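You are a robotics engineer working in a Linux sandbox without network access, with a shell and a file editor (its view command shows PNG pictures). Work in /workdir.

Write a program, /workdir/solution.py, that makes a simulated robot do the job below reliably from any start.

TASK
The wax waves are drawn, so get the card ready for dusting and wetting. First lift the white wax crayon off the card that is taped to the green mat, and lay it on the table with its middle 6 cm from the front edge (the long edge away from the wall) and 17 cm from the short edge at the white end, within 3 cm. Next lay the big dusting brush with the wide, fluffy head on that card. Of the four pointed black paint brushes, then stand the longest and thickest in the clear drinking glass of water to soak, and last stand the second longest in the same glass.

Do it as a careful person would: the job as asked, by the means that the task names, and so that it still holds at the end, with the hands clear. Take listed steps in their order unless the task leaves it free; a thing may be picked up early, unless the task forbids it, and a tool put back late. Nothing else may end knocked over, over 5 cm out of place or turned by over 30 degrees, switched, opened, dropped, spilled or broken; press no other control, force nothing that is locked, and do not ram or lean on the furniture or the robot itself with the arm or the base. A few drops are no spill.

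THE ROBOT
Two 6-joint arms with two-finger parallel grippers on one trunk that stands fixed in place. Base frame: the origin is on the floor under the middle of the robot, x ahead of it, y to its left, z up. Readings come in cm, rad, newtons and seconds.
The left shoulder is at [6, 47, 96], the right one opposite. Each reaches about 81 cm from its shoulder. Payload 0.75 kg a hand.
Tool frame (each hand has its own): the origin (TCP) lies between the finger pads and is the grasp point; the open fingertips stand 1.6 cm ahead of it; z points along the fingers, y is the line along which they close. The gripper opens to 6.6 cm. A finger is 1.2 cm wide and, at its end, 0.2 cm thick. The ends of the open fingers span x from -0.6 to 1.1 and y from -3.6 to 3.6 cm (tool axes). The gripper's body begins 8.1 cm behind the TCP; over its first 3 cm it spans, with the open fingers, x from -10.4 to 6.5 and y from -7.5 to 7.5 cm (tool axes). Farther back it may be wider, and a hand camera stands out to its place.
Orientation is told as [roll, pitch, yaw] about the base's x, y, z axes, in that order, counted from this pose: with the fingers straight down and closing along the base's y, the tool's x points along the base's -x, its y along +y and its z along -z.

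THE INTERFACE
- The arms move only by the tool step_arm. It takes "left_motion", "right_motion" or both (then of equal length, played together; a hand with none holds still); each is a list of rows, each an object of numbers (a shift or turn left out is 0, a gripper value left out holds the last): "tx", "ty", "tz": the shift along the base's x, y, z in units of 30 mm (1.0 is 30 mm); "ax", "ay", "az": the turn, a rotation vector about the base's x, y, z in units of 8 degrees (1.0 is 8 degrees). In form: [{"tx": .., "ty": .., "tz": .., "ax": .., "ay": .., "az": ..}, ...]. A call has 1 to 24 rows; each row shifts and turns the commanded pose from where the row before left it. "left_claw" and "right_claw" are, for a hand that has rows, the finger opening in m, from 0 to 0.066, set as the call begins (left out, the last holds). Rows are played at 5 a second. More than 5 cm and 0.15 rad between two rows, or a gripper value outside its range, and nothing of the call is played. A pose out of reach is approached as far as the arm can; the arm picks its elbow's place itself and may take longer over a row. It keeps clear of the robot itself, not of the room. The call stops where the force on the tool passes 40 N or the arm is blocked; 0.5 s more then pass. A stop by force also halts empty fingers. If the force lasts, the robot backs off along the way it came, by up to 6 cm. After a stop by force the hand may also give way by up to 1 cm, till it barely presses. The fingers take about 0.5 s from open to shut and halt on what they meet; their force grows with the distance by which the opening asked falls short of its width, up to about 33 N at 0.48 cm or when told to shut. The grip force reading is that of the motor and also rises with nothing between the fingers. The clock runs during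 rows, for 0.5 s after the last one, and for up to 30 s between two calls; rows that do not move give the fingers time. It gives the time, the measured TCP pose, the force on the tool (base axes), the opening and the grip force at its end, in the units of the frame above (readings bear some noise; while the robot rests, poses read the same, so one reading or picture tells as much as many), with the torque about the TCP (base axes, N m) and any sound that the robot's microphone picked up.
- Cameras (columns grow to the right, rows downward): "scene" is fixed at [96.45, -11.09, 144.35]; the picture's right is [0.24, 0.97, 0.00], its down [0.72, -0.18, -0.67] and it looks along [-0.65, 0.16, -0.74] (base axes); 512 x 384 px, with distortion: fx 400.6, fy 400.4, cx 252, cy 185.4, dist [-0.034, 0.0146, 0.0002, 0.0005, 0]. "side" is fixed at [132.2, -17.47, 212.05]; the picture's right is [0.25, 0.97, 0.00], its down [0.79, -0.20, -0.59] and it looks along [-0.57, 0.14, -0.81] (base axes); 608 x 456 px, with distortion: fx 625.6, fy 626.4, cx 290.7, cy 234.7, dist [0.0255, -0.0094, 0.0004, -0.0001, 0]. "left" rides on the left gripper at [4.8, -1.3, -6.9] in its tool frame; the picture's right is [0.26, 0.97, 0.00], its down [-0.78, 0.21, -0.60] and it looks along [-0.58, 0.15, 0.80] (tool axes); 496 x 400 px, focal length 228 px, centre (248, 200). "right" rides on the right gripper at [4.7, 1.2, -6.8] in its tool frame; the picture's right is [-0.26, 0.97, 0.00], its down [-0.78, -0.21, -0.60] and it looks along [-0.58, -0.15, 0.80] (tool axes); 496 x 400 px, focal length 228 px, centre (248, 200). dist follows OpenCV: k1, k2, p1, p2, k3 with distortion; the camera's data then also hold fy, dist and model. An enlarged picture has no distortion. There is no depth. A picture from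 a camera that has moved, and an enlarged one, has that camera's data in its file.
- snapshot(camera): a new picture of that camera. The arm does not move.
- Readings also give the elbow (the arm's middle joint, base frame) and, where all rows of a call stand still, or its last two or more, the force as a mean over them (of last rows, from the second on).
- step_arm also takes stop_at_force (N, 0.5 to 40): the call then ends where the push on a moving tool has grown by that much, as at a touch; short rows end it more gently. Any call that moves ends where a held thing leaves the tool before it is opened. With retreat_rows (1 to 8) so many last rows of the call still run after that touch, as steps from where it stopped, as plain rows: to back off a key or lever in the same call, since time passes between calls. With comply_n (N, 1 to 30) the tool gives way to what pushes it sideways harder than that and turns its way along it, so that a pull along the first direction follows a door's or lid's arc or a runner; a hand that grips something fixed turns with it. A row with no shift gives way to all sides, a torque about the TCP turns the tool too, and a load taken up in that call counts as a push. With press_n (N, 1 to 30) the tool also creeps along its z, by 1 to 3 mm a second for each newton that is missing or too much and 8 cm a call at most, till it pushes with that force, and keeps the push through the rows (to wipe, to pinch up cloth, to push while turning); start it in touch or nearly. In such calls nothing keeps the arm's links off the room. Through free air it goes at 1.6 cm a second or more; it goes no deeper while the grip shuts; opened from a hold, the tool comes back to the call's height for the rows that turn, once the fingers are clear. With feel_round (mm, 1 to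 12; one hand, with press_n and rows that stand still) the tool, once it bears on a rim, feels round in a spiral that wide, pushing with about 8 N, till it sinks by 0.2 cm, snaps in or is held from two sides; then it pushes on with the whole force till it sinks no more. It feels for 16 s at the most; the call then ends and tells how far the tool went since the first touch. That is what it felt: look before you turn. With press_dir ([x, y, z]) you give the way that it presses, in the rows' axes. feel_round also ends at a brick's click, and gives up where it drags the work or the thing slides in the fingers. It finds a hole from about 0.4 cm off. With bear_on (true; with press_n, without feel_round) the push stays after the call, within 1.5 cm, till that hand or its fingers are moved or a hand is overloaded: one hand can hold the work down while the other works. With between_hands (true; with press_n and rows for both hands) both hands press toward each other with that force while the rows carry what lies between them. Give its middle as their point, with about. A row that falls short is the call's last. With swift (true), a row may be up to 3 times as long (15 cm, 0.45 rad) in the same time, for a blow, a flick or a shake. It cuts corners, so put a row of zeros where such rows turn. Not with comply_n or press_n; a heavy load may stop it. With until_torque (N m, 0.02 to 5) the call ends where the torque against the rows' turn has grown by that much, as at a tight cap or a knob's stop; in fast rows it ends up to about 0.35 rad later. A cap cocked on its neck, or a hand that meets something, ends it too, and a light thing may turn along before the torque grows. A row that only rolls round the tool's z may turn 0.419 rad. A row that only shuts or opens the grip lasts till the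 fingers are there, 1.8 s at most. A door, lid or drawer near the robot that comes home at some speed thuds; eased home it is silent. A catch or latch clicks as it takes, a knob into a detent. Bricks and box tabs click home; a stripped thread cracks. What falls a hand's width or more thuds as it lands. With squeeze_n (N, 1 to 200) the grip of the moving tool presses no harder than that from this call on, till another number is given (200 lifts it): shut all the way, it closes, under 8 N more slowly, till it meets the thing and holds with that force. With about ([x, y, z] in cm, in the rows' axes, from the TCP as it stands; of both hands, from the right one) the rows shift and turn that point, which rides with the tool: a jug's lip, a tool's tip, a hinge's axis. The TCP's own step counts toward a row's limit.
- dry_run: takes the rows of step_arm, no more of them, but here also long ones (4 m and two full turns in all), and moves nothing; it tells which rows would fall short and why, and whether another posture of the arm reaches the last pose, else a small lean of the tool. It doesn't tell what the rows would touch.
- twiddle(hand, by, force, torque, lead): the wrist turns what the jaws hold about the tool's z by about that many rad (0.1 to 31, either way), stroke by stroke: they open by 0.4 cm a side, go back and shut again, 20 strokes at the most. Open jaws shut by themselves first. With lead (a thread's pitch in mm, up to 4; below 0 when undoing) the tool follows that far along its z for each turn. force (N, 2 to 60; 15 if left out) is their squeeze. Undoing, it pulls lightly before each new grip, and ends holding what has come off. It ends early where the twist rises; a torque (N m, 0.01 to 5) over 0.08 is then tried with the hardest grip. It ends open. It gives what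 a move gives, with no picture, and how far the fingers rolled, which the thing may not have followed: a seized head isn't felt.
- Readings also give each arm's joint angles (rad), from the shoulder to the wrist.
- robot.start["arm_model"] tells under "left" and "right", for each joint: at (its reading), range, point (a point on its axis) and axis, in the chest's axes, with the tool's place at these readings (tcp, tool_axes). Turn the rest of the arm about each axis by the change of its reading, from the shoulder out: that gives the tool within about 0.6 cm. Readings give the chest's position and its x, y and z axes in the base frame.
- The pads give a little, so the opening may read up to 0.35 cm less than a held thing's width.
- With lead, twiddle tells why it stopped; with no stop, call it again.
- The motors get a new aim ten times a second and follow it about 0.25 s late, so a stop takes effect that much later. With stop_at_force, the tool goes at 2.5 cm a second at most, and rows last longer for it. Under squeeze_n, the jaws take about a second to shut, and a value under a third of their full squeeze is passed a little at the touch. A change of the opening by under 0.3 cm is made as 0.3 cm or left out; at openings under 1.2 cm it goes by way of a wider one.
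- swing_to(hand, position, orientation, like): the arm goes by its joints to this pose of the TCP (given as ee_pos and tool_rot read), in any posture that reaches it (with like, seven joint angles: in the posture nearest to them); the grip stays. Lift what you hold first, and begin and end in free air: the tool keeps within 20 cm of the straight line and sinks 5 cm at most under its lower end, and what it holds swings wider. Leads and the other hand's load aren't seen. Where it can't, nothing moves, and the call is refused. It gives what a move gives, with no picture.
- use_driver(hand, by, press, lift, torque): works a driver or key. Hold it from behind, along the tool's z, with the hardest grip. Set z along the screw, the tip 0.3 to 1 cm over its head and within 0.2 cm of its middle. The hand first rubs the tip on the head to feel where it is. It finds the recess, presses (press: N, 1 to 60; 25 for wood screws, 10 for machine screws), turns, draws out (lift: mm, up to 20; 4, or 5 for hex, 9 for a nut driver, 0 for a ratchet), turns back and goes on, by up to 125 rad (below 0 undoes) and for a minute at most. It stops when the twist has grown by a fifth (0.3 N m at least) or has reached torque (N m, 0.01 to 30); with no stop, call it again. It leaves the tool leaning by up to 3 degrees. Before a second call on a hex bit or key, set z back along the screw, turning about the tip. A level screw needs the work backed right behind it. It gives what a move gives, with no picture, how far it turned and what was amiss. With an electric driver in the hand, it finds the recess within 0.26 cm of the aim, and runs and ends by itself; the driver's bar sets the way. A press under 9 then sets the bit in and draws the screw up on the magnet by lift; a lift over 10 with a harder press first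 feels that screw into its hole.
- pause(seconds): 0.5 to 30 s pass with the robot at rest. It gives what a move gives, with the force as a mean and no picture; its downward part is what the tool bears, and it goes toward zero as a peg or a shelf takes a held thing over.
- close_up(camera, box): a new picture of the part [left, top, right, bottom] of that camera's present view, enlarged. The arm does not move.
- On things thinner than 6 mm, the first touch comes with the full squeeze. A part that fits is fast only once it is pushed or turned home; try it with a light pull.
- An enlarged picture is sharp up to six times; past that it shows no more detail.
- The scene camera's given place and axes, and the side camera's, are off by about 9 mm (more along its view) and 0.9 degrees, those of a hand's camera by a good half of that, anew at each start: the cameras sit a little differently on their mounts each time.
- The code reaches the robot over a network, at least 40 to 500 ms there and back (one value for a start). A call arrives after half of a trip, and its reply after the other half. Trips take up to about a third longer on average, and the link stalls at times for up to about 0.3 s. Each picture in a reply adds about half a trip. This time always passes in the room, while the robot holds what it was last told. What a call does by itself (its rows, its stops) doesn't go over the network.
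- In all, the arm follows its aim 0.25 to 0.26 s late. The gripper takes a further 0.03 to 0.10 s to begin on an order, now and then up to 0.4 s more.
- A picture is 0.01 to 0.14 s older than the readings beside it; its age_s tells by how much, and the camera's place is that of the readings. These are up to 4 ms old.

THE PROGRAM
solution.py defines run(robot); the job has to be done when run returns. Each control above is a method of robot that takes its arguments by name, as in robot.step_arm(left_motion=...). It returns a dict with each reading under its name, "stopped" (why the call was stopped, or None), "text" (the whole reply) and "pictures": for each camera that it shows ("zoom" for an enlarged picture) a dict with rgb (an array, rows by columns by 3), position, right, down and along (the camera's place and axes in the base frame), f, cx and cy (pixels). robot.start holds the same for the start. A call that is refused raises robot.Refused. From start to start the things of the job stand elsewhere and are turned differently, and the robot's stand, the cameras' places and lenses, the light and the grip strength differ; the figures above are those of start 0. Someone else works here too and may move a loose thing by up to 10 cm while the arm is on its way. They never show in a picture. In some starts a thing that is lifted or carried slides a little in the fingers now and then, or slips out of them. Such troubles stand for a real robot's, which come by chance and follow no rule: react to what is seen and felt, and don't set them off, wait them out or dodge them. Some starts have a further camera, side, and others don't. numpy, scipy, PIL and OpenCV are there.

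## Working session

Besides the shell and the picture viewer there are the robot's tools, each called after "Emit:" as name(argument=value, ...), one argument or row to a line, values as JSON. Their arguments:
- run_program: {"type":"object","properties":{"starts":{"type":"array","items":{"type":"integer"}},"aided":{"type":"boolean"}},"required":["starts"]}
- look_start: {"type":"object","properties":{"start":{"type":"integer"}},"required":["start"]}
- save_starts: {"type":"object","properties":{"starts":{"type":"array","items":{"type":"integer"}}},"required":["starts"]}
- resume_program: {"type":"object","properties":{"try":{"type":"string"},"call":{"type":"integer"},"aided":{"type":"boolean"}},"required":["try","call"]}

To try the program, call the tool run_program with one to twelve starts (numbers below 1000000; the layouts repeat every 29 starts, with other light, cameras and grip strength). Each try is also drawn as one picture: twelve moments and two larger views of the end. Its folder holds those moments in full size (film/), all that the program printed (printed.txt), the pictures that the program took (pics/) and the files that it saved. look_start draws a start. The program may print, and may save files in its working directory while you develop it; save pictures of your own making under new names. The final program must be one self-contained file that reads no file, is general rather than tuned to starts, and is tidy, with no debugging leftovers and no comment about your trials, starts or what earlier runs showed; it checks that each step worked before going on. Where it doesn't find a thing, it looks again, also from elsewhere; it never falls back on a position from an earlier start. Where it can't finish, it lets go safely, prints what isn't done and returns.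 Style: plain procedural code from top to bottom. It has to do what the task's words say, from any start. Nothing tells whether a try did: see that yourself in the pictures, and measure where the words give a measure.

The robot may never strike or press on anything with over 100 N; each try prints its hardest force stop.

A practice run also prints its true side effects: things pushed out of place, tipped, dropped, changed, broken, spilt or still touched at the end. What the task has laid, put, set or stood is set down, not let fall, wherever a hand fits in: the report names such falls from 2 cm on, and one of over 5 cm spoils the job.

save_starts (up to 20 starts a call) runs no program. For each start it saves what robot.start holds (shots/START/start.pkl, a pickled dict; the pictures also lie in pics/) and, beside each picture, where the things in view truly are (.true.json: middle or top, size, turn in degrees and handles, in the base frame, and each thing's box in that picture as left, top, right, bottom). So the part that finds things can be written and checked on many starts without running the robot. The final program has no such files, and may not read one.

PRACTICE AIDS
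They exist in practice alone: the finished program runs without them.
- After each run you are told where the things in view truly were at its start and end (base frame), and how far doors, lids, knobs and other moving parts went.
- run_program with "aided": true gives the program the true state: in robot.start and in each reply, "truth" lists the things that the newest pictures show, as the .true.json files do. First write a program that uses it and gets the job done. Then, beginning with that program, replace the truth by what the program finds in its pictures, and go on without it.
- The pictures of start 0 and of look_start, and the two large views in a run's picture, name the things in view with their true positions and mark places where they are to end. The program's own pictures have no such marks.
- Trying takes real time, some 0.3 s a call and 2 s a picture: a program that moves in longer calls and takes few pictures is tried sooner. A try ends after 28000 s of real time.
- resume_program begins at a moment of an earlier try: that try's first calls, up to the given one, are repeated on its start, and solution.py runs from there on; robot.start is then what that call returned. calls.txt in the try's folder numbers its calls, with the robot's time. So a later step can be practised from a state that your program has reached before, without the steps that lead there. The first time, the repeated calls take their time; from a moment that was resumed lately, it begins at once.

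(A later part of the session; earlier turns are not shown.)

```bash
cd /workdir; cat src/40_things.py
```

```text
# ---------------------------------------------------------------- the shapes of the things

def table_height(world):
    return world.calibration[2]


def table_inset(world, points):
    """How far points lie inside the table's front and short edges."""
    return seen_from(table_frame(world.calibration), points)[..., :2].min(-1)


def ground_height(world, points):
    """The height of the table or the mat under these points."""
    on_mat = np.all(np.abs(seen_from(mat_frame(world.calibration), points)[..., :2]) < np.divide(MAT_SIZE, 2), -1)
    return table_height(world) + MAT_THICKNESS * on_mat


def length(name):
    return PROFILES[name][-1][0]


def radius_at(name, along):
    """A rod's radius at distances from its middle. A rod's pose has its x axis toward the tip."""
    return np.interp(along + length(name) / 2, *np.array([row[:2] for row in PROFILES[name]]).T)


def rod_points(poses, along):
    return carry(poses, np.outer(along, [1, 0, 0]))


def rod_balls(name, poses):
    along = np.linspace(-0.5, 0.5, 21) * length(name)
    centres = rod_points(poses, along)
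    return np.concatenate([centres, np.broadcast_to(radius_at(name, along)[:, None], centres.shape[:-1] + (1,))], -1)


def rod_pose(middles, ways):
    across = unit(np.cross(UP, ways))
    return frame(np.stack([ways, across, np.cross(ways, across)], -1), middles)


def lying(world, name, middles, yaws):
    """Poses of a rod at rest on the table."""
    height, slope = RESTING[name]
    middles = middles * [1, 1, 0] + (ground_height(world, middles)[:, None] + height) * UP
    return rod_pose(middles, unit(heading(yaws) + slope * UP))


def standing(name, glass, bearings, leans, outward, sideways):
    """Poses of a brush with its tip on the glass's floor, so far off the centre, and its butt toward the bearing."""
    toward = heading(bearings)
    tips = glass[:3, 3] + GLASS_FLOOR * UP - outward[:, None] * toward + sideways[:, None] * np.cross(UP, toward)
    ways = -np.sin(leans)[:, None] * toward - np.cos(leans)[:, None] * UP
    return rod_pose(tips - length(name) / 2 * ways, ways)


def resting_in_glass(name, glass, bearings, twists):
    """Poses of a brush that leans on the rim at these bearings, with its tip at the wall about opposite."""
    tips = glass[:3, 3] + GLASS_FLOOR * UP - 3.1 * heading(bearings + twists)
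    ways = unit(tips - glass[:3, 3] - GLASS_HEIGHT * UP - (3.55 - 1.25 * radius_at(name, 0)) * heading(bearings))
    return rod_pose(tips - length(name) / 2 * ways, ways)


def is_upright(pose):
    return pose[2, 0] < -0.5


def thing_gaps(name, pose, balls):
    """Each ball's gap to a thing. The glass counts as solid."""
    x, y, z = np.moveaxis((balls[..., :3] - pose[:3, 3]) @ pose[:3, :3], -1, 0)
    if name == GLASS:
        return corner_gap(np.hypot(x, y) - GLASS_RIM - 0.4, z - GLASS_HEIGHT - 0.3) - balls[..., 3]
    beyond = np.maximum(np.abs(x) - length(name) / 2, 0)
    return np.sqrt(beyond ** 2 + y ** 2 + z ** 2) - radius_at(name, x) - balls[..., 3]


# ---------------------------------------------------------------- finding the things

def ramp(values, low, high):
    return np.clip((values - low) / (high - low), 0, 1)


def add_channels(world, view):
    """Each pixel against the table's white: how black, orange and jet black it is, its log brightness, coolness and darkness."""
    table = colours_at(view, on_table(world, *grid(np.arange(1, 47), np.arange(1, 50), [0])))
    table = table[np.isfinite(table[:, 0])]
    if len(table) > 300 or view.camera not in world.whites:
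        world.whites[view.camera] = np.median(table if len(table) > 30 else view.rgb.reshape(-1, 3), 0)
    red, green, blue = cv2.split(cv2.GaussianBlur(view.rgb, (0, 0), 0.6) / world.whites[view.camera].astype(np.float32))
    light, warmth = (red + green + blue) / 3, (red - blue) / (red + blue + 0.05)
    span = int(4 * view.focal / (view.pose[2, 3] - table_height(world))) | 1
    lit = cv2.morphologyEx(cv2.medianBlur(light, 5), cv2.MORPH_CLOSE, np.ones((span, span)))
    shade, plain = light / np.clip(cv2.blur(lit, (5, 5)), 0.6, 1.15), ramp(green - red, 0.16, 0.08)
    matt = cv2.morphologyEx(shade, cv2.MORPH_OPEN, np.ones((span // 8 + 2,) * 2))
    channels = np.stack([ramp(shade, 0.68, 0.38) * plain * ramp(red - blue, 0.24, 0.12), ramp(warmth, 0.15, 0.3),
                         ramp(matt, 0.42, 0.25) * plain, np.log(light + 0.1),
                         cv2.GaussianBlur((green + blue - 2 * red) / (light + 0.1), (0, 0), 1.2), ramp(shade, 0.95, 0.3) * plain], -1)
    view.channels = np.where(view.hidden[..., None], np.nan, channels).astype(np.float32)


def sample(view, points, channel):
    return view.channels[pixel_index(view, project(view, points)) + (channel,)]


def rod_samples(view, name, poses, along, channels, slack):
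    """A channel's mean across the rod at each place along it, and its two values beside the rod."""
    radii = np.maximum(radius_at(name, along), 0.15)
    offsets = np.outer(np.maximum(radii / 2, radii - 0.28), [-1, 0, 1, 0, 0]) + np.outer(radii + 0.3 + slack, [0, 0, 0, -1, 1])
    across = unit(np.cross(poses[:, :3, 0], poses[:, :3, 3] - view.pose[:3, 3]))
    values = sample(view, rod_points(poses, along)[:, :, None] + offsets[..., None] * across[:, None, None], channels)
    return values[..., :3].mean(-1), values[..., 3:]


def brush_evidence(view, name, poses, count, slack):
    """How well a view bears out a brush at these poses, and how much of it shows, both as shares of the whole."""
    profile = PROFILES[name]
    distances = np.linspace(profile[0][0] + 0.1, length(name) - 0.5, count)
    looks = np.array([row[2] for row in profile])[np.searchsorted([row[0] for row in profile], distances) - 1]
    inside, beside = rod_samples(view, name, poses, distances - length(name) / 2, looks[:, :1].astype(int), slack)
    painted = looks[:, 3] < 0
    scores = np.clip(looks[:, 1] * inside + looks[:, 2] * beside.max(-1) + looks[:, 3], painted - 2.0, painted * 1.0)
    return np.nansum(scores, -1) / painted.sum(), np.isfinite(scores[:, painted]).mean(-1)


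def crayon_evidence(view, name, poses, count, slack):
    """The same for the crayon, which is white on white: by the likeness of its two printed bands."""
    along = np.linspace(-3.9, 3.9, count)
    inside, beside = rod_samples(view, name, poses, along, 3, slack / 3)
    rows = np.concatenate([inside[..., None], beside], -1)
    shown = np.isfinite(rows).all(-1, keepdims=True)
    rows = np.where(shown, rows, 0)
    rows = shown * (rows - rows.sum(1, keepdims=True) / np.maximum(shown.sum(1, keepdims=True), 1))
    rows, ink = gaussian_filter1d(rows, count / 35, 1), gaussian_filter1d(np.interp(np.abs(along), *CRAYON_PRINT), count / 35)
    likeness = rows[..., 0] @ unit(ink.mean() - ink) / np.sqrt((rows ** 2).sum((1, 2)) + 0.002 * count)
    share = np.where(shown.mean((1, 2)) > 0.8, 1, 0)
    return (2.5 * likeness - 1.3) * share, share


def rod_evidence(view, name, poses, count=50, slack=0.0):
    return (crayon_evidence if name == CRAYON else brush_evidence)(view, name, poses, count, slack)


def merit(view, name, poses):
    """The evidence, with a brush's hidden parts counted as half right so that they don't push a fit aside."""
    score, shown = rod_evidence(view, name, poses)
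    return score if name == CRAYON else score + (1 - shown) / 2


def fit_rod(view, name, pose, spread, pivot=0.0):
    """The pose near this one that fits best. The spread is in the rod's axes, with turns about a point along it."""
    spread, hinge = np.array(spread) + 1e-9, frame(np.eye(3), [pivot, 0, 0])

    def poses(changes):
        return pose @ hinge @ nudge(changes) @ np.linalg.inv(hinge)

    best = poses(climb(lambda changes: merit(view, name, poses(changes)) - 0.003 * dot(changes / spread, changes / spread), spread))
    score, shown = np.ravel(rod_evidence(view, name, best[None]))
    return SimpleNamespace(pose=best, quality=score / max(shown, 0.5), shown=shown)


def follow_lying(world, view, name, pose):
    """The best fit of a rod that lies on about the same line as this pose."""
    shifts = np.arange(-10, 10.1, 0.5)
    poses = lying(world, name, rod_points(pose, shifts), np.full_like(shifts, yaw_of(pose)))
    scores = merit(view, name, poses) - 0.25 * ramp(np.abs(shifts), 0, 4)
    return fit_rod(view, name, poses[np.argmax(scores)], LYING_SPREAD)


def lying_candidates(world, view, name):
    """Poses on and about the table's white end that put a brush's middle on a black line, or the crayon's band on a dark spot."""
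    cells = on_table(world, *grid(np.arange(-2, WHITE_END[0] + (10 if name == CRAYON else 2), 0.3), np.arange(-2, 56, 0.3), [RESTING[name][0] + 0.1]))
    ring = cells[:, None] + (radius_at(name, 0) + 0.8) * heading(np.arange(8) * np.pi / 4) @ view.pose[:3, :3].T
    if name == CRAYON:
        spots, anchor = cells[sample(view, cells, 5) - np.sort(sample(view, ring, 5))[:, -2] > 0.12], 2.4
    else:
        channel = PROFILES[name][1][2][0]
        beside = np.nan_to_num(sample(view, ring, channel), nan=1).reshape(-1, 2, 4).max(1).min(1)
        spots, anchor = cells[sample(view, cells, channel) - beside > 0.5], 0.0
    spot, yaws = grid(np.arange(0, len(spots), len(spots) // 600 + 1), np.radians(np.arange(0, 360, 5))).T
    return lying(world, name, spots[spot.astype(int)] - anchor * heading(yaws), yaws)


def overlaps(things, name, poses):
    """Whether a rod at these poses would lie in the place of another one."""
    balls = rod_balls(name, poses)
    shares = [(thing_gaps(other, pose, balls) < -0.1).mean(-1) for other, pose in things.items() if other not in (name, GLASS)]
    return np.sum(shares, 0) > 0.3 if shares else np.zeros(len(poses), bool)


def best_fits(view, name, poses, spread, count):
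    """Fits from the best of these poses that lie apart from each other."""
    poses, fits = poses[np.argsort(-rod_evidence(view, name, poses, slack=0.3)[0])], []
    while len(poses) and len(fits) < count:
        fits.append(fit_rod(view, name, poses[0], spread))
        poses = poses[np.linalg.norm(poses[:, :3, 3] - poses[0, :3, 3], axis=1) > 4]
    return fits


def has_better_rival(world, view, name, fit):
    """Whether a brush of another size explains this place better. A smaller one must do so clearly."""
    for rival in {DUSTER, THICK, MEDIUM, THIN} - {name} if name != CRAYON else ():
        shifts, flips = grid(np.arange(-3, 3.1, 0.5), [0, np.pi]).T
        poses = lying(world, rival, rod_points(fit.pose, shifts), yaw_of(fit.pose) + flips)
        quality = best_fits(view, rival, poses, LYING_SPREAD, 1)[0].quality
        NOTE(world, "  rival", name[:14], rival[:14], fit.quality, quality, quiet=quality < fit.quality - 0.15)
        if quality > fit.quality + 0.12 * (radius_at(rival, 0) < radius_at(name, 0)):
            return True
    return False


def closer_view(world, view, points):
    closer = take_view(world, view.camera, points)
    place_view(world, closer, view.wobble)
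    add_channels(world, closer)
    return closer


def search_lying(world, view, name):
    """The best fit of a rod anywhere on the table that a closer look bears out, or None."""
    poses = lying_candidates(world, view, name)
    poses = poses[np.argsort(-rod_evidence(view, name, poses, 16, 0.6)[0])[:800]]
    fits = best_fits(view, name, poses[~overlaps(world.things, name, poses)], LYING_SPREAD, 4)
    for fit in sorted(fits, key=lambda fit: -fit.quality * fit.shown):
        if fit.quality > DOUBTFUL_FIT and fit.shown > 0.6:
            closer = closer_view(world, view, rod_points(fit.pose, np.array([-0.7, 0.7]) * length(name)))
            fit = fit_rod(closer, name, fit.pose, LYING_SPREAD)
            if fit.quality > GOOD_FIT and not has_better_rival(world, closer, name, fit):
                return fit
            NOTE(world, "  refused", view.camera, fit=fit, name=name)
    return None


def search_standing(world, view, name):
    """The best fit of a paint brush at rest in the glass, clear of the other one's picture; or None."""
    bearings, twists = grid(np.radians(np.arange(0, 360, 3)), np.radians(np.arange(-64, 65, 8))).T
    poses = resting_in_glass(name, world.things[GLASS], bearings, twists)
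    scores = rod_evidence(view, name, poses)[0] - 0.1 * twists ** 2
    for other, pose in world.things.items():
        if other == name and is_upright(pose):
            scores -= 0.02 * np.linalg.norm(poses[:, :3, 3] - pose[:3, 3], axis=1)
        elif other == THICK and is_upright(pose):
            scores -= blocked_share(view.pose[:3, 3], rod_points(poses, np.arange(-9, 3)), rod_balls(other, pose), 0, 12)
    best = poses[np.argmax(scores)]
    fit = fit_rod(view, name, best, STANDING_SPREAD)
    NOTE(world, "  standing", view.camera, fit=SimpleNamespace(pose=best, quality=fit.quality, shown=fit.shown), name=name)
    return best if fit.quality * fit.shown > 0.3 else None


def glass_evidence(view, places, count=32):
    """How well a view shows the glass's dark or gleaming rim and its bluish water at these places, and how much shows."""
    ring = heading(np.arange(count) * 2 * np.pi / count)[:, None]
    rim = ring * (GLASS_RIM + np.array([[0], [-0.4], [0.4]])) + GLASS_HEIGHT * UP
    water = ring * (WATER_RADIUS + np.array([[-0.5], [0.5]])) + WATER_LEVEL * UP
    light, cool = sample(view, places[:, None, None] + rim, 3), sample(view, places[:, None, None] + water, 4)
    rises = light[..., 1:] - light[..., :1]
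    ridge = np.clip(np.maximum(rises.min(-1), -0.6 * rises.max(-1)) / 0.2, -0.3, 1)
    tint = np.clip((cool[..., 0] - cool[..., 1]) / 0.08, -1, 1) * (cool[..., 0] < 0.5)
    marks = np.concatenate([ridge, ridge, tint], -1)
    return np.nan_to_num(marks).mean(-1), np.isfinite(marks).mean(-1)


def fit_glass(view, place):
    place = place + climb(lambda shifts: glass_evidence(view, place + shifts)[0], np.array([0.4, 0.4, 0]), 120)
    score, shown = np.ravel(glass_evidence(view, place[None]))
    return SimpleNamespace(pose=frame(np.eye(3), place), quality=1.15 * score / max(shown, 0.5), shown=shown)


def search_glass(world, view):
    places = on_table(world, *grid(np.arange(0, 50, 0.4), np.arange(0, 45, 0.4), [0]))
    fit = fit_glass(view, places[glass_evidence(view, places, 16)[0].argmax()])
    return fit if fit.quality > GOOD_FIT and fit.shown > 0.6 else None


def locate(world, views, name, wanted):
    """A thing's pose on the table, or None. It is sought near its last place first, and elsewhere where that is in doubt."""
    known, near = world.things.get(name), []
    for view in views if known is not None and not is_upright(known) else ():
        fit = fit_glass(view, known[:3, 3]) if name == GLASS else follow_lying(world, view, name, known)
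        NOTE(world, "  follow", view.camera, fit=fit, name=name, quiet=fit.quality > SURE_FIT or fit.shown < 0.5)
        if fit.shown > 0.5:
            if fit.quality > SURE_FIT:
                return fit.pose
            near.append(fit)
    best = max([fit.quality for fit in near], default=0)
    for view in views if wanted or any(fit.shown > 0.7 for fit in near) else ():
        fit = search_glass(world, view) if name == GLASS else search_lying(world, view, name)
        NOTE(world, "  search", view.camera, fit=fit, name=name)
        if fit and fit.quality > best + 0.15:
            return fit.pose
    return next((fit.pose for fit in near if fit.quality > DOUBTFUL_FIT), None)


def soaking(world):
    return {name for name, pose in world.things.items() if is_upright(pose)}


def update_things(world, views, wanted):
    """Bring the poses of the things on the table up to date, and tell which of the wanted ones don't show."""
    missing = set(wanted)
    for name in THINGS:
        pose = None if world.load and name == world.load.name else locate(world, views, name, name in wanted)
        if pose is not None:
            for brush in soaking(world) if name == GLASS else ():
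                world.things[brush] = shifted(world.things[brush], (pose - world.things[GLASS])[:3, 3])
            world.things[name] = pose
            missing.discard(name)
    return missing
```

```bash
cd /workdir; cat src/60_look.py src/70_job.py
```

```text
# ---------------------------------------------------------------- looking

def work_area(world):
    """Points over the table's white end, some of them as high as the glass."""
    return on_table(world, *grid(np.linspace(-2, 48, 6), np.linspace(-2, 44, 6), [0]), *grid([0, 12], [0, 20, 40], [10]))


def park(world, points):
    for hand in sorted(HANDS, key=lambda hand: tool_pose(world, hand)[2, 3]):
        watch(world, hand, points)


def survey(world):
    """Find the table and calibrate all three cameras on it."""
    park(world, grid(np.linspace(22, 70, 6), np.linspace(-28, 28, 6), [USUAL_TABLE_HEIGHT]))
    for camera in CAMERAS:
        view = take_view(world, camera)
        site = find_site(view)
        if site is not None:
            world.calibration[SITE] = site
            if calibrate_on_site(world, view):
                break
    else:
        raise Trouble("the table with the green mat was not found")
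    earlier = {hand: [] for hand in HANDS}
    for hand in HANDS:
        on_fingers, on_site = False, 0
        for place in [(24, 10, 0), (34, 14, 0), (20, 8, 0), (34, 14, 0), (24, 22, 0), (30, 16, 0)]:
            inspect(world, [hand], on_table(world, place), earlier)
            view = take_view(world, hand)
            on_fingers = on_fingers or calibrate_on_fingers(world, view)
            on_site += calibrate_on_site(world, view)
            if on_fingers and on_site >= 4:
                break
        watch(world, hand, work_area(world))


def follow_mat(world, view):
    """The mat lies loose: take its place anew from this view, and search for it if it has gone far."""
    world.covariance[MAT, MAT] += np.array([0.6, 0.6, 0.03]) ** 2
    if calibrate_on_site(world, view):
        return
    mat = find_mat(view, table_height(world))
    if mat is not None:
        eye, before = view.pose[:3, 3], world.calibration[MAT]
        middle = eye + (mat[:3, 3] - eye) * (table_height(world) - eye[2]) / (mat[2, 3] - eye[2])
        world.calibration[MAT] = mat_numbers(world.calibration, frame(mat[:3, :3], middle))
        if not calibrate_on_site(world, view):
            world.calibration[MAT] = before


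def look(world, cameras, points):
    """New views of these points, each set right by the table's edges where they show."""
    views = [take_view(world, camera, points) for camera in cameras]
    for view in views:
        if view.camera == "scene":
            follow_mat(world, view)
        else:
            calibrate_on_site(world, view)
        add_channels(world, view)
    return views


def look_in_glass(world, brushes, earlier):
    """Which of these paint brushes a look from over the glass shows standing in it."""
    points = world.things[GLASS][:3, 3] + grid([0], [0], [1, 5, 9, 13, 17])
    points = np.concatenate([rod_points(world.things[name], np.arange(-10, 11, 4)) for name in soaking(world)] or [points])
    hand, found = inspect(world, HANDS, points, earlier), set()
    view = look(world, [hand], None)[0]
    for name in (THICK, MEDIUM):
        pose = search_standing(world, view, name) if name in brushes else None
        if pose is not None:
            world.things[name] = pose
            found.add(name)
    watch(world, hand, work_area(world))
    return found


def look_round(world):
    """Find all things with the hands parked, look from elsewhere for any that don't show, and tell which are missing."""
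    area, earlier, in_glass = work_area(world), {hand: [] for hand in HANDS}, soaking(world)
    park(world, area)
    missing = update_things(world, look(world, CAMERAS, area), set(THINGS) - in_glass) | in_glass
    for place in [(12, 12, 0), (36, 16, 0), (16, 36, 0), (24, 8, 0), (40, 34, 0)]:
        if missing & world.handled & {THICK, MEDIUM}:
            missing -= look_in_glass(world, missing, earlier)
        if not missing:
            break
        hand = inspect(world, HANDS, on_table(world, place), earlier)
        missing = update_things(world, look(world, ["scene", hand], None), missing)
        watch(world, hand, area)
    return missing


def look_again(world, hands, wanted):
    """Look while a hand is at work. Tells whether all is where it was and the wanted things show, and gives the last view."""
    before = [*world.things.values(), mat_frame(world.calibration)]
    views = look(world, ["scene"], work_area(world)) + look(world, hands, None)
    missing = update_things(world, views, wanted)
    after = [*world.things.values(), mat_frame(world.calibration)]
    shifts = [np.linalg.norm((old - new)[:2, 3]) + 5 * abs(np.sin(yaw_of(old) - yaw_of(new))) for old, new in zip(before[:-1], after)]
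    shifts.append(np.abs(before[-1] - after[-1]).max())
    NOTE(world, "changed", missing, list(world.things), np.array(shifts), quiet=not missing and max(shifts) < 1.2)
    return not missing and max(shifts) < 1.8, views[-1]


def measure_hold(world, views):
    """Find how the held rod sits in the fingers, in which it may have slid or turned."""
    load = world.load
    tool = tool_pose(world, load.hand)
    pivot = np.linalg.inv(load.hold)[0, 3]
    slides, swings = grid(np.arange(-6, 6.1, 0.5), np.arange(-0.6, 0.61, 0.04)).T
    hinge = frame(np.eye(3), rod_points(load.hold, [pivot])[0])
    holds = hinge @ frame(turn_about(1, swings), np.zeros(3)) @ np.linalg.inv(hinge) @ shifted(load.hold, slides[:, None] * load.hold[:3, 0])
    fits = []
    for view in views:
        scores = merit(view, load.name, tool @ holds) - 0.02 * np.abs(slides) - 0.15 * np.abs(swings)
        fits.append(fit_rod(view, load.name, tool @ holds[np.argmax(scores)], HELD_SPREAD, pivot))
        NOTE(world, "hold", view.camera, slides[np.argmax(scores)], swings[np.argmax(scores)], fit=fits[-1], name=load.name)
    NOTE(world, "assumed", fit=SimpleNamespace(pose=tool @ load.hold, quality=0, shown=0), name=load.name)
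    fit = max(fits, key=lambda fit: fit.quality * fit.shown)
    if fit.quality * fit.shown > 0.25:
        load.hold = np.linalg.inv(tool) @ fit.pose


# ---------------------------------------------------------------- the steps

def is_holding(world):
    return world.load is not None and opening(world, world.load.hand) > 0.15


def check_load(world):
    if not is_holding(world):
        raise Trouble("the %s has left the fingers" % world.load.name)


def approach(world, name):
    """Bring an open hand over the rod and see from there exactly how it lies."""
    plan = plan_grip(world, name)
    NOTE(world, "plan", name, plan.hand, plan.grip[0], np.degrees(plan.grip[1:]), plan.cost)
    travel(world, plan.hand, backed_off(grip_poses(world, name, plan.grip[None])[0][0], HOVER))
    unchanged, view = look_again(world, [plan.hand], {name})
    if not unchanged:
        raise Trouble("something has moved while the hand was on its way")
    place_view(world, view)
    fit = fit_rod(view, name, world.things[name], LYING_SPREAD)
    NOTE(world, "own", fit=fit, name=name)
    if fit.quality > GOOD_FIT / 2:
        world.things[name] = fit.pose
    return plan


def pick_up(world, name):
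    """Take the rod with the finger tips lightly on the table, and lift it."""
    plan = approach(world, name)
    hand, width = plan.hand, grip_width(name, plan.grip[0])
    pose, hold = np.concatenate(grip_poses(world, name, plan.grip[None]))
    set_opening(world, hand, width + GRIP_PLAY, 1)
    slide(world, hand, backed_off(pose, [4, 1.8]))
    if not look_again(world, [hand], set())[0]:
        raise Trouble("something has moved while the hand was coming down")
    slide(world, hand, [backed_off(pose, -PRESS)])
    set_opening(world, hand, width + 0.55, 3, squeeze_n=SQUEEZE)
    set_opening(world, hand, 0)
    NOTE(world, "shut", hand, "off", (tool_pose(world, hand) - pose)[:3, 3], opening(world, hand), width, world.reading[hand + "_grip_force"])
    if not 0.55 * width < opening(world, hand) < width + 0.45:
        set_opening(world, hand, width + GRIP_PLAY)
        raise Trouble("the fingers did not close on the %s" % name)
    world.load = SimpleNamespace(hand=hand, name=name, hold=hold, origin=world.things.pop(name))
    world.handled.add(name)
    slide(world, hand, [backed_off(pose, HOVER)], pressing=True)
    check_load(world)


def release(world):
    """Open the fingers a little, let the rod come to rest between them and draw the hand back."""
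    hand, name = world.load.hand, world.load.name
    pose = tool_pose(world, hand)
    world.things[name], world.load = pose @ world.load.hold, None
    NOTE(world, "release", name=name, fit=SimpleNamespace(pose=world.things[name], quality=0, shown=0))
    set_opening(world, hand, opening(world, hand) + RELEASE_PLAY, 5)
    slide(world, hand, [backed_off(pose, HOVER)], pressing=True)


def plan_way_down(world, near=None):
    """The tool's pose with the held rod at its goal, and the shift to where the way down to it begins."""
    load = world.load
    rod, _ = plan_delivery(world, load.hand, load.name, load.hold, near)
    if rod is None:
        raise Trouble("the %s can't be brought to its place" % load.name)
    return rod @ np.linalg.inv(load.hold), entry_shifts(load.name, rod)


def lower(world, pose, shift):
    """Bring the held rod down to its place. If things move meanwhile, go back up and return False."""
    hand, in_glass = world.load.hand, world.load.name in (THICK, MEDIUM)
    watchers, wanted = (HANDS, {GLASS}) if in_glass else ([hand], set())
    for shares in ([1, 0.7], [0.3]) if in_glass else ([1, 0.4],):
        slide(world, hand, [shifted(pose, share * shift) for share in shares])
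        if not look_again(world, watchers, wanted)[0]:
            slide(world, hand, [shifted(pose, shift)])
            return False
    slide(world, hand, [shifted(pose, 0 if in_glass else -PRESS * UP)])
    check_load(world)
    return True


def deliver(world):
    """Carry the held rod to over its place, look again from there, set it down and let go."""
    load = world.load
    pose, shift = plan_way_down(world)
    for _ in range(6):
        travel(world, load.hand, shifted(pose, shift))
        check_load(world)
        points = rod_points(shifted(pose, shift) @ load.hold, np.linspace(-12, 12, 7))
        if load.name in (THICK, MEDIUM):
            watch(world, other_hand(load.hand), np.r_[points, carry(world.things[GLASS], [2 * UP, 6 * UP, 9 * UP])])
            look_again(world, HANDS, {GLASS})
            measure_hold(world, look(world, ["scene", other_hand(load.hand)], points))
        else:
            look_again(world, [other_hand(load.hand)], set())
        pose, shift = plan_way_down(world, read_angles(world, load.hand))
        ends = rod_points(np.array([shifted(pose, shift), tool_pose(world, load.hand)]) @ load.hold, [-10, 10])
        if np.abs(ends[0] - ends[1]).max() < 3 and lower(world, pose, shift):
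            return release(world)
    raise Trouble("the place for the %s keeps changing" % load.name)


def lay_back(world):
    """Lift the held rod clear and bring it back to where it lay, or, failing that, down where it is."""
    load = world.load
    pose = load.origin @ np.linalg.inv(load.hold)
    try:
        if is_upright(tool_pose(world, load.hand) @ load.hold):
            depth = table_height(world) + GLASS_HEIGHT + 3 - rod_balls(load.name, tool_pose(world, load.hand) @ load.hold)[:, 2].min()
            slide(world, load.hand, [shifted(tool_pose(world, load.hand), max(depth, 0) * UP)])
        travel(world, load.hand, backed_off(pose, HOVER))
        slide(world, load.hand, backed_off(pose, [2, -PRESS]))
    except Trouble:
        poses = shifted(tool_pose(world, load.hand), -np.arange(0, 60, 0.2)[:, None] * UP)
        balls = np.concatenate([arm_balls(world.arms[load.hand], poses, opening(world, load.hand)), rod_balls(load.name, poses @ load.hold)], 1)
        if is_holding(world):
            slide(world, load.hand, [poses[np.argmax(gaps(world, load.hand, balls) < 0)]])


def recover(world):
    """Lay down what is still held after a trouble, and lift the hands clear."""
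    if is_holding(world):
        lay_back(world)
    if is_holding(world):
        release(world)
    world.load = None
    for hand in HANDS:
        if gaps(world, hand, present_balls(world, hand)[:2 * len(FINGER_BALLS)]) < 2.5:
            slide(world, hand, [backed_off(tool_pose(world, hand), HOVER)])


def is_done(world, name):
    pose = world.things[name]
    if name == CRAYON:
        return crayon_miss(world, pose) < CRAYON_TOLERANCE - 0.15
    if name == DUSTER:
        places = seen_from(mat_frame(world.calibration), rod_points(pose, [-1, 4]))
        return np.all(np.abs(places[:, :2]) < np.divide(CARD_SIZE, 2) - 1)
    return is_upright(pose)


def run(robot):
    world = SimpleNamespace(robot=robot, reading=robot.start, arms={hand: describe_arm(robot.start, hand) for hand in HANDS},
                            calibration=np.zeros(len(CALIBRATION_SPREAD)), covariance=np.diag(CALIBRATION_SPREAD ** 2),
                            leads={hand: np.zeros(6) for hand in HANDS}, aims={}, things={}, whites={}, handled=set(), load=None)
    world.calibration[2] = USUAL_TABLE_HEIGHT
    open_steps, surveyed = list(STEPS), False
    for attempt in range(ATTEMPTS + 2):
        try:
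            recover(world)
            if not surveyed:
                survey(world)
                surveyed = True
            missing = look_round(world)
            NOTE(world, "round", missing, all=True)
            open_steps = [name for name in STEPS if name not in world.things or not is_done(world, name)]
            if not open_steps or attempt >= ATTEMPTS:
                break
            lost = missing & {open_steps[0]} or {GLASS} - set(world.things)
            if lost:
                print("The %s was not found." % lost.pop())
                break
            pick_up(world, open_steps[0])
            deliver(world)
        except (Trouble, robot.Refused) as trouble:
            print("Trying again, as %s." % trouble)
    print("Not done: " + "; ".join(STEPS[name] for name in open_steps) + "." if open_steps else "The job is done.")
```

```bash
cd /workdir; cat src/30_cam.py
```

```text
# ---------------------------------------------------------------- pictures

def given_pose(picture):
    return frame(np.array([picture["right"], picture["down"], picture["along"]]).T, picture["position"])


def camera_pose(world, view, errors):
    pose = view.given @ nudge(errors[:6])
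    return pose if view.camera == "scene" else arm_correction(world.arms[view.camera], errors, view.angles) @ pose


def to_pixels(view, local):
    return view.centre + view.focal * local[..., :2] / np.maximum(local[..., 2:], 1e-3)


def project(view, points):
    return to_pixels(view, (points - view.pose[:3, 3]) @ view.pose[:3, :3])


def pixel_index(view, pixels):
    """Rows and columns; points outside the picture fall on its border, which counts as hidden."""
    height, width = view.hidden.shape
    return np.clip(pixels[..., 1], 0, height - 1).astype(np.intp), np.clip(pixels[..., 0], 0, width - 1).astype(np.intp)


def is_visible(view, points):
    return ~view.hidden[pixel_index(view, project(view, points))]


def colours_at(view, points):
    """The picture's colours at these points, NaN where they are hidden."""
    index = pixel_index(view, project(view, points))
    return np.where(view.hidden[index][..., None], np.nan, view.rgb[index])


def mask_robot(world, view):
    """Mark the pixels in which the robot's arms and fingers show."""
    hidden = np.ones(view.rgb.shape[:2], np.uint8)
    hidden[1:-1, 1:-1] = 0
    ring = heading(np.linspace(0, 2 * np.pi, 12, endpoint=False))
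    for hand in HANDS:
        parts = arm_parts(world.arms[hand], tool_pose(world, hand), opening(world, hand))
        for balls in parts[:2] if hand == view.camera else parts:
            centres = seen_from(view.pose, balls[:, :3])
            across = unit(np.cross(centres, [0.0, 1.0, 0.0]))
            rims = ring[:, :1, None] * across + ring[:, 1:2, None] * unit(np.cross(centres, across))
            points = (centres + rims * (balls[:, 3:] + (0.15 if hand == view.camera else 0.4))).reshape(-1, 3)
            points = points[points[:, 2] > 0.3]
            if len(points):
                cv2.fillConvexPoly(hidden, cv2.convexHull(np.clip(to_pixels(view, points), -2e4, 2e4).astype(np.int32)), 1)
    view.hidden = hidden > 0


def place_view(world, view, wobble=np.zeros(6)):
    view.pose, view.wobble = camera_pose(world, view, errors_of(world, view.camera)) @ nudge(wobble), wobble
    mask_robot(world, view)


def make_view(world, camera, picture):
    view = SimpleNamespace(camera=camera, rgb=picture["rgb"].astype(np.float32), given=given_pose(picture),
                           focal=picture["f"], centre=np.array([picture["cx"], picture["cy"]]),
                           angles=None if camera == "scene" else read_angles(world, camera))
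    place_view(world, view)
    return view


def take_view(world, camera, points=None):
    """A new picture without distortion, enlarged round these points."""
    sample = world.robot.start["pictures"][camera]
    size = np.array(sample["rgb"].shape[1::-1])
    low, span = np.zeros(2), size
    if points is not None:
        pose = given_pose(sample) if camera == "scene" else tool_pose(world, camera) @ world.arms[camera].mount
        local = seen_from(pose @ nudge(errors_of(world, camera)[:6]), points)
        pixels = np.clip([sample["cx"], sample["cy"]] + sample["f"] * local[:, :2] / np.maximum(local[:, 2:], 1), 0, size)
        span = size * np.clip((np.ptp(pixels, axis=0) / size).max(), 0.25, 1)
        low = np.clip((pixels.min(0) + pixels.max(0) - span) / 2, 0, size - span)
    reply = world.robot.close_up(camera=camera, box=[int(value) for value in (*low, *(low + span))])
    return make_view(world, camera, reply["pictures"]["zoom"])


# ---------------------------------------------------------------- the table and the calibration

def table_frame(site):
    """Origin at the white end's front corner, x along the front edge, y toward the wall."""
    return frame(turn_about(2, site[3]), site[:3])


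def mat_frame(site):
    return table_frame(site) @ frame(turn_about(2, site[6]), [site[4], site[5], 0])


def mat_numbers(site, mat):
    """The mat's place and turn on the table."""
    pose = np.linalg.inv(table_frame(site)) @ mat
    return np.r_[pose[:2, 3], yaw_of(pose)]


def on_table(world, *places):
    return carry(table_frame(world.calibration), np.array(places, float))


def find_mat(view, height):
    """The green mat's pose, at the height near this one at which it has its true size, or None."""
    cells = grid(np.arange(10, 110, 0.2), np.arange(-60, 60, 0.2), [height])
    top = cv2.blur(np.nan_to_num(colours_at(view, cells)).reshape(500, 600, 3), (3, 3)) + 10
    green = (top[..., 1] > 1.3 * top[..., 0]) & (top[..., 1] > 0.95 * top[..., 2])
    for bridge in (3, 25):
        closed = cv2.morphologyEx(green.astype(np.uint8), cv2.MORPH_CLOSE, np.ones((bridge, bridge)))
        for outline in cv2.findContours(closed, cv2.RETR_EXTERNAL, cv2.CHAIN_APPROX_SIMPLE)[0]:
            corners = cv2.boxPoints(cv2.minAreaRect(outline))[:, ::-1] * 0.2 + cells[0, :2]
            sides = sorted([corners[1] - corners[0], corners[2] - corners[1]], key=np.linalg.norm)
            scales = np.linalg.norm(sides, axis=1) / MAT_SIZE
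            if np.all(np.abs(scales - 1) < 0.2) and abs(scales[0] - scales[1]) < 0.1:
                eye = view.pose[:3, 3]
                middle = eye + (np.r_[corners.mean(0), height] - eye) / scales.mean()
                return frame(turn_about(2, np.arctan2(sides[0][1], sides[0][0])), middle)
    return None


def find_site(view):
    """A first estimate of the mat and of the white end's edges round it, or None."""
    mat = find_mat(view, USUAL_TABLE_HEIGHT)
    if mat is None:
        return None
    ways = heading(np.radians(np.arange(360)))[:, None, None]
    distances = np.arange(6, 55, 0.25)
    points = mat[:3, 3] + distances[:, None, None] * ways + np.linspace(-20, 20, 31)[:, None] * np.cross(UP, ways)
    light = np.log(colours_at(view, points)[..., 2] + 10)
    light[np.all(np.abs(seen_from(mat, points)[..., :2]) < np.add(MAT_SIZE, 0.8) / 2, -1)] = np.nan
    drops = light[:, :-3] - light[:, 3:]
    share = (drops > 0.2).sum(-1) / np.maximum(np.isfinite(drops).sum(-1), 12)
    first = np.argmax(share > 0.5, 1)[:, None] + np.arange(4)
    near = np.take_along_axis(share, np.minimum(first, share.shape[1] - 1), 1)
    strength = near.sum(1) * (share > 0.5).any(1)
    edge = distances[0] + 0.25 * (dot(first, near) / np.maximum(near.sum(1), 1e-9) + 1.5)
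    dark, short, front = (np.arange(360) + np.array([[0], [180], [270]])) % 360
    fits = (np.abs(edge[dark] + edge[short] - WHITE_END[0]) < 4) & (-dot(mat[:3, 3], ways[front, 0, 0]) > edge[front])
    scores = fits * strength[dark] * strength[short] * strength[front]
    best = np.argmax(scores)
    if scores[best] == 0:
        return None
    corner = mat[:3, 3] + (edge[best] - WHITE_END[0]) * ways[best, 0, 0] + edge[front[best]] * ways[front[best], 0, 0]
    table = np.r_[corner, np.radians(best)]
    return np.r_[table, mat_numbers(table, mat)]


def edge_marks(start, end, spacing):
    """Pairs of close points along an edge that has its brighter side on the right."""
    start, end = np.array(start, float), np.array(end, float)
    shares = np.linspace(0.06, 0.94, spacing)[:, None, None] + np.array([[0], [1e-3]])
    return start + shares * (end - start)


def site_marks(site, eye):
    """Marks on the mat's outline and on those table edges whose side face is turned away from the eye."""
    marks = []
    corners = np.array([[-1, -1, 0], [1, -1, 0], [1, 1, 0], [-1, 1, 0]]) * np.r_[MAT_SIZE, 0] / 2
    for start, end in zip(corners, np.roll(corners, -1, 0)):
        height = MAT_THICKNESS * (np.cross(end - start, eye[0] - start)[2] > 0)
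        marks.append(carry(mat_frame(site), edge_marks(start + height * UP, end + height * UP, 24)))
    table = table_frame(site)
    marks.append(carry(table, edge_marks([WHITE_END[0], 34, 0], [WHITE_END[0], 0, 0], 36)))
    if eye[1][1] > 0:
        marks.append(carry(table, edge_marks([WHITE_END[0], 0, 0], [0, 0, 0], 50)))
    if eye[1][0] > 0:
        marks.append(carry(table, edge_marks([0, 0, 0], [0, 55, 0], 50)))
    return np.concatenate(marks)


def finger_marks(width):
    outline = FINGER_OUTLINE + [0, width / 2, 0]
    marks = np.concatenate([edge_marks(outline[k], outline[k + 1], count) for k, count in ((0, 10), (2, 4), (3, 10))])
    return np.concatenate([marks, marks[:, ::-1] * [1, -1, 1]])


def mark_pixels(view, marks):
    """Where marks given in the camera's axes show, and the direction toward their brighter side."""
    pixels = to_pixels(view, marks)
    along = unit(pixels[..., 1, :] - pixels[..., 0, :])
    return pixels[..., 0, :], np.stack([-along[..., 1], along[..., 0]], -1)


def nearest_edges(light, pixels, normals, reach):
    """How far from each mark the strongest rise in brightness within reach lies, and whether it is a clear one."""
    steps = np.arange(-reach - 2, reach + 2.1, 0.5)
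    line = pixels[:, None] + steps[:, None] * normals[:, None] - 0.5
    profile = map_coordinates(light, [line[..., 1], line[..., 0]], order=1, mode="nearest")
    rise = gaussian_filter1d(profile, 1.5, order=1)[:, 3:-3] / profile.max(1, keepdims=True)
    peak = rise[:, 1:-1].argmax(1)
    before, top, after = np.take_along_axis(rise, peak[:, None] + np.arange(3), 1).T
    offset = steps[peak + 4] + 0.25 * np.clip((before - after) / np.minimum(before - 2 * top + after, -1e-9), -2, 2)
    return offset, (top > 0.03) & (top >= np.maximum(before, after))


def search_edges(light, hidden_at, pixels, normals, jacobian, spread):
    """Among the changes that the spread allows, the one that lays the marks best on rises in brightness."""
    steps = np.arange(-90, 91)
    line = pixels[:, None] + steps[:, None] * normals[:, None]
    profile = np.log(map_coordinates(light, [line[..., 1] - 0.5, line[..., 0] - 0.5], order=1, mode="nearest"))
    random, root = np.random.default_rng(0), np.linalg.cholesky(spread)
    trials = np.zeros((1, len(spread)))
    for scale, blur in ((1.2, 4), (0.5, 3), (0.3, 2.5), (0.15, 2), (0.08, 1.5)):
        rise = np.clip(gaussian_filter1d(profile, blur, order=1) * blur, 0, 0.22)
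        rise = np.where(hidden_at(line), 0.08, rise)
        trials = np.concatenate([trials, trials[random.integers(len(trials), size=4000)] + scale * random.normal(size=(4000, len(spread)))])
        offsets = np.clip(np.rint(trials @ (jacobian @ root).T) + 90, 0, 180).astype(np.intp)
        trials = trials[np.argsort(0.02 * dot(trials, trials) - rise[np.arange(len(pixels)), offsets].sum(1))[:40]]
    return root @ trials[0]


def calibrate(world, view, hidden, used, marks_at, wobble):
    """Fit marks to the picture's edges and, if they fit well, update the calibration as a Kalman filter does.

    marks_at(values) gives the marks in the camera's axes for the used numbers of the calibration
    followed by this picture's own wobble. Returns that wobble, or None.
    """
    def hidden_at(pixels):
        return hidden[pixel_index(view, pixels)]

    known = world.covariance[np.ix_(used, used)]
    prior, spread = np.r_[world.calibration[used], np.zeros(6)], block_diag(known, np.diag(wobble ** 2))
    certainty, light = np.linalg.inv(spread), cv2.GaussianBlur(view.rgb[..., 0] + view.rgb[..., 2] + 20, (0, 0), 0.8)
    values = prior
    for reach in (None, 6, 4, 3, 2):
        pixels, normals = mark_pixels(view, marks_at(values))
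        shown = ~hidden_at(pixels)
        if shown.sum() < 40:
            return None
        pixels, normals = pixels[shown], normals[shown]
        jacobian = slopes(lambda trial: dot(to_pixels(view, marks_at(trial)[shown, 0]), normals), values)
        if reach is None:
            values = prior + search_edges(light, hidden_at, pixels, normals, jacobian, spread)
            continue
        offsets, clear = nearest_edges(light, pixels, normals, reach)
        change = np.zeros(len(values))
        for _ in range(4):
            weighted = jacobian.T * clear / (1 + ((offsets - jacobian @ change) / (0.3 * reach)) ** 2)
            posterior = np.linalg.inv(certainty + weighted @ jacobian)
            change = posterior @ (weighted @ offsets + certainty @ (prior - values))
        values = values + change
    matched = clear & (np.abs(offsets - jacobian @ change) < 1.2)
    NOTE(world, '  calibrate', view.camera, int(matched.sum()), len(matched), (values - prior) @ certainty @ (values - prior), quiet=matched.mean() >= 0.8 and (values - prior) @ certainty @ (values - prior) < 25)
    if matched.mean() < 0.8 or (values - prior) @ certainty @ (values - prior) > 40:
        return None
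    gain = world.covariance[:, used] @ np.linalg.inv(known)
    world.calibration = world.calibration + gain @ (values - prior)[:-6]
    world.covariance = world.covariance - gain @ (known - posterior[:-6, :-6]) @ gain.T
    return values[-6:]


def calibrate_on_fingers(world, view):
    """Learn how the hand camera sits on its mount from the outline of the fingers."""
    mount, marks = world.arms[view.camera].mount, finger_marks(opening(world, view.camera))
    wobble = calibrate(world, view, np.zeros_like(view.hidden), ERRORS[view.camera][:6],
                       lambda values: seen_from(mount @ nudge(values[:6]) @ nudge(values[6:]), marks),
                       np.array([0.05] * 3 + [0.001] * 3))
    place_view(world, view)
    return wobble is not None


def calibrate_on_site(world, view):
    """Learn where the camera and its arm truly are from the edges of the mat and the table."""
    eye = [seen_from(pose(world.calibration), view.pose[None, :3, 3])[0] for pose in (mat_frame, table_frame)]

    def marks_at(values):
        return seen_from(camera_pose(world, view, values[len(SITE):-6]) @ nudge(values[-6:]), site_marks(values, eye))

    wobble = calibrate(world, view, view.hidden, np.r_[SITE, ERRORS[view.camera]], marks_at,
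                       np.array([0.02] * 3 + [0.0003] * 3 if view.camera == "scene" else [0.15] * 3 + [0.003] * 3))
    if wobble is not None:
        place_view(world, view, wobble)
    return wobble is not None
```

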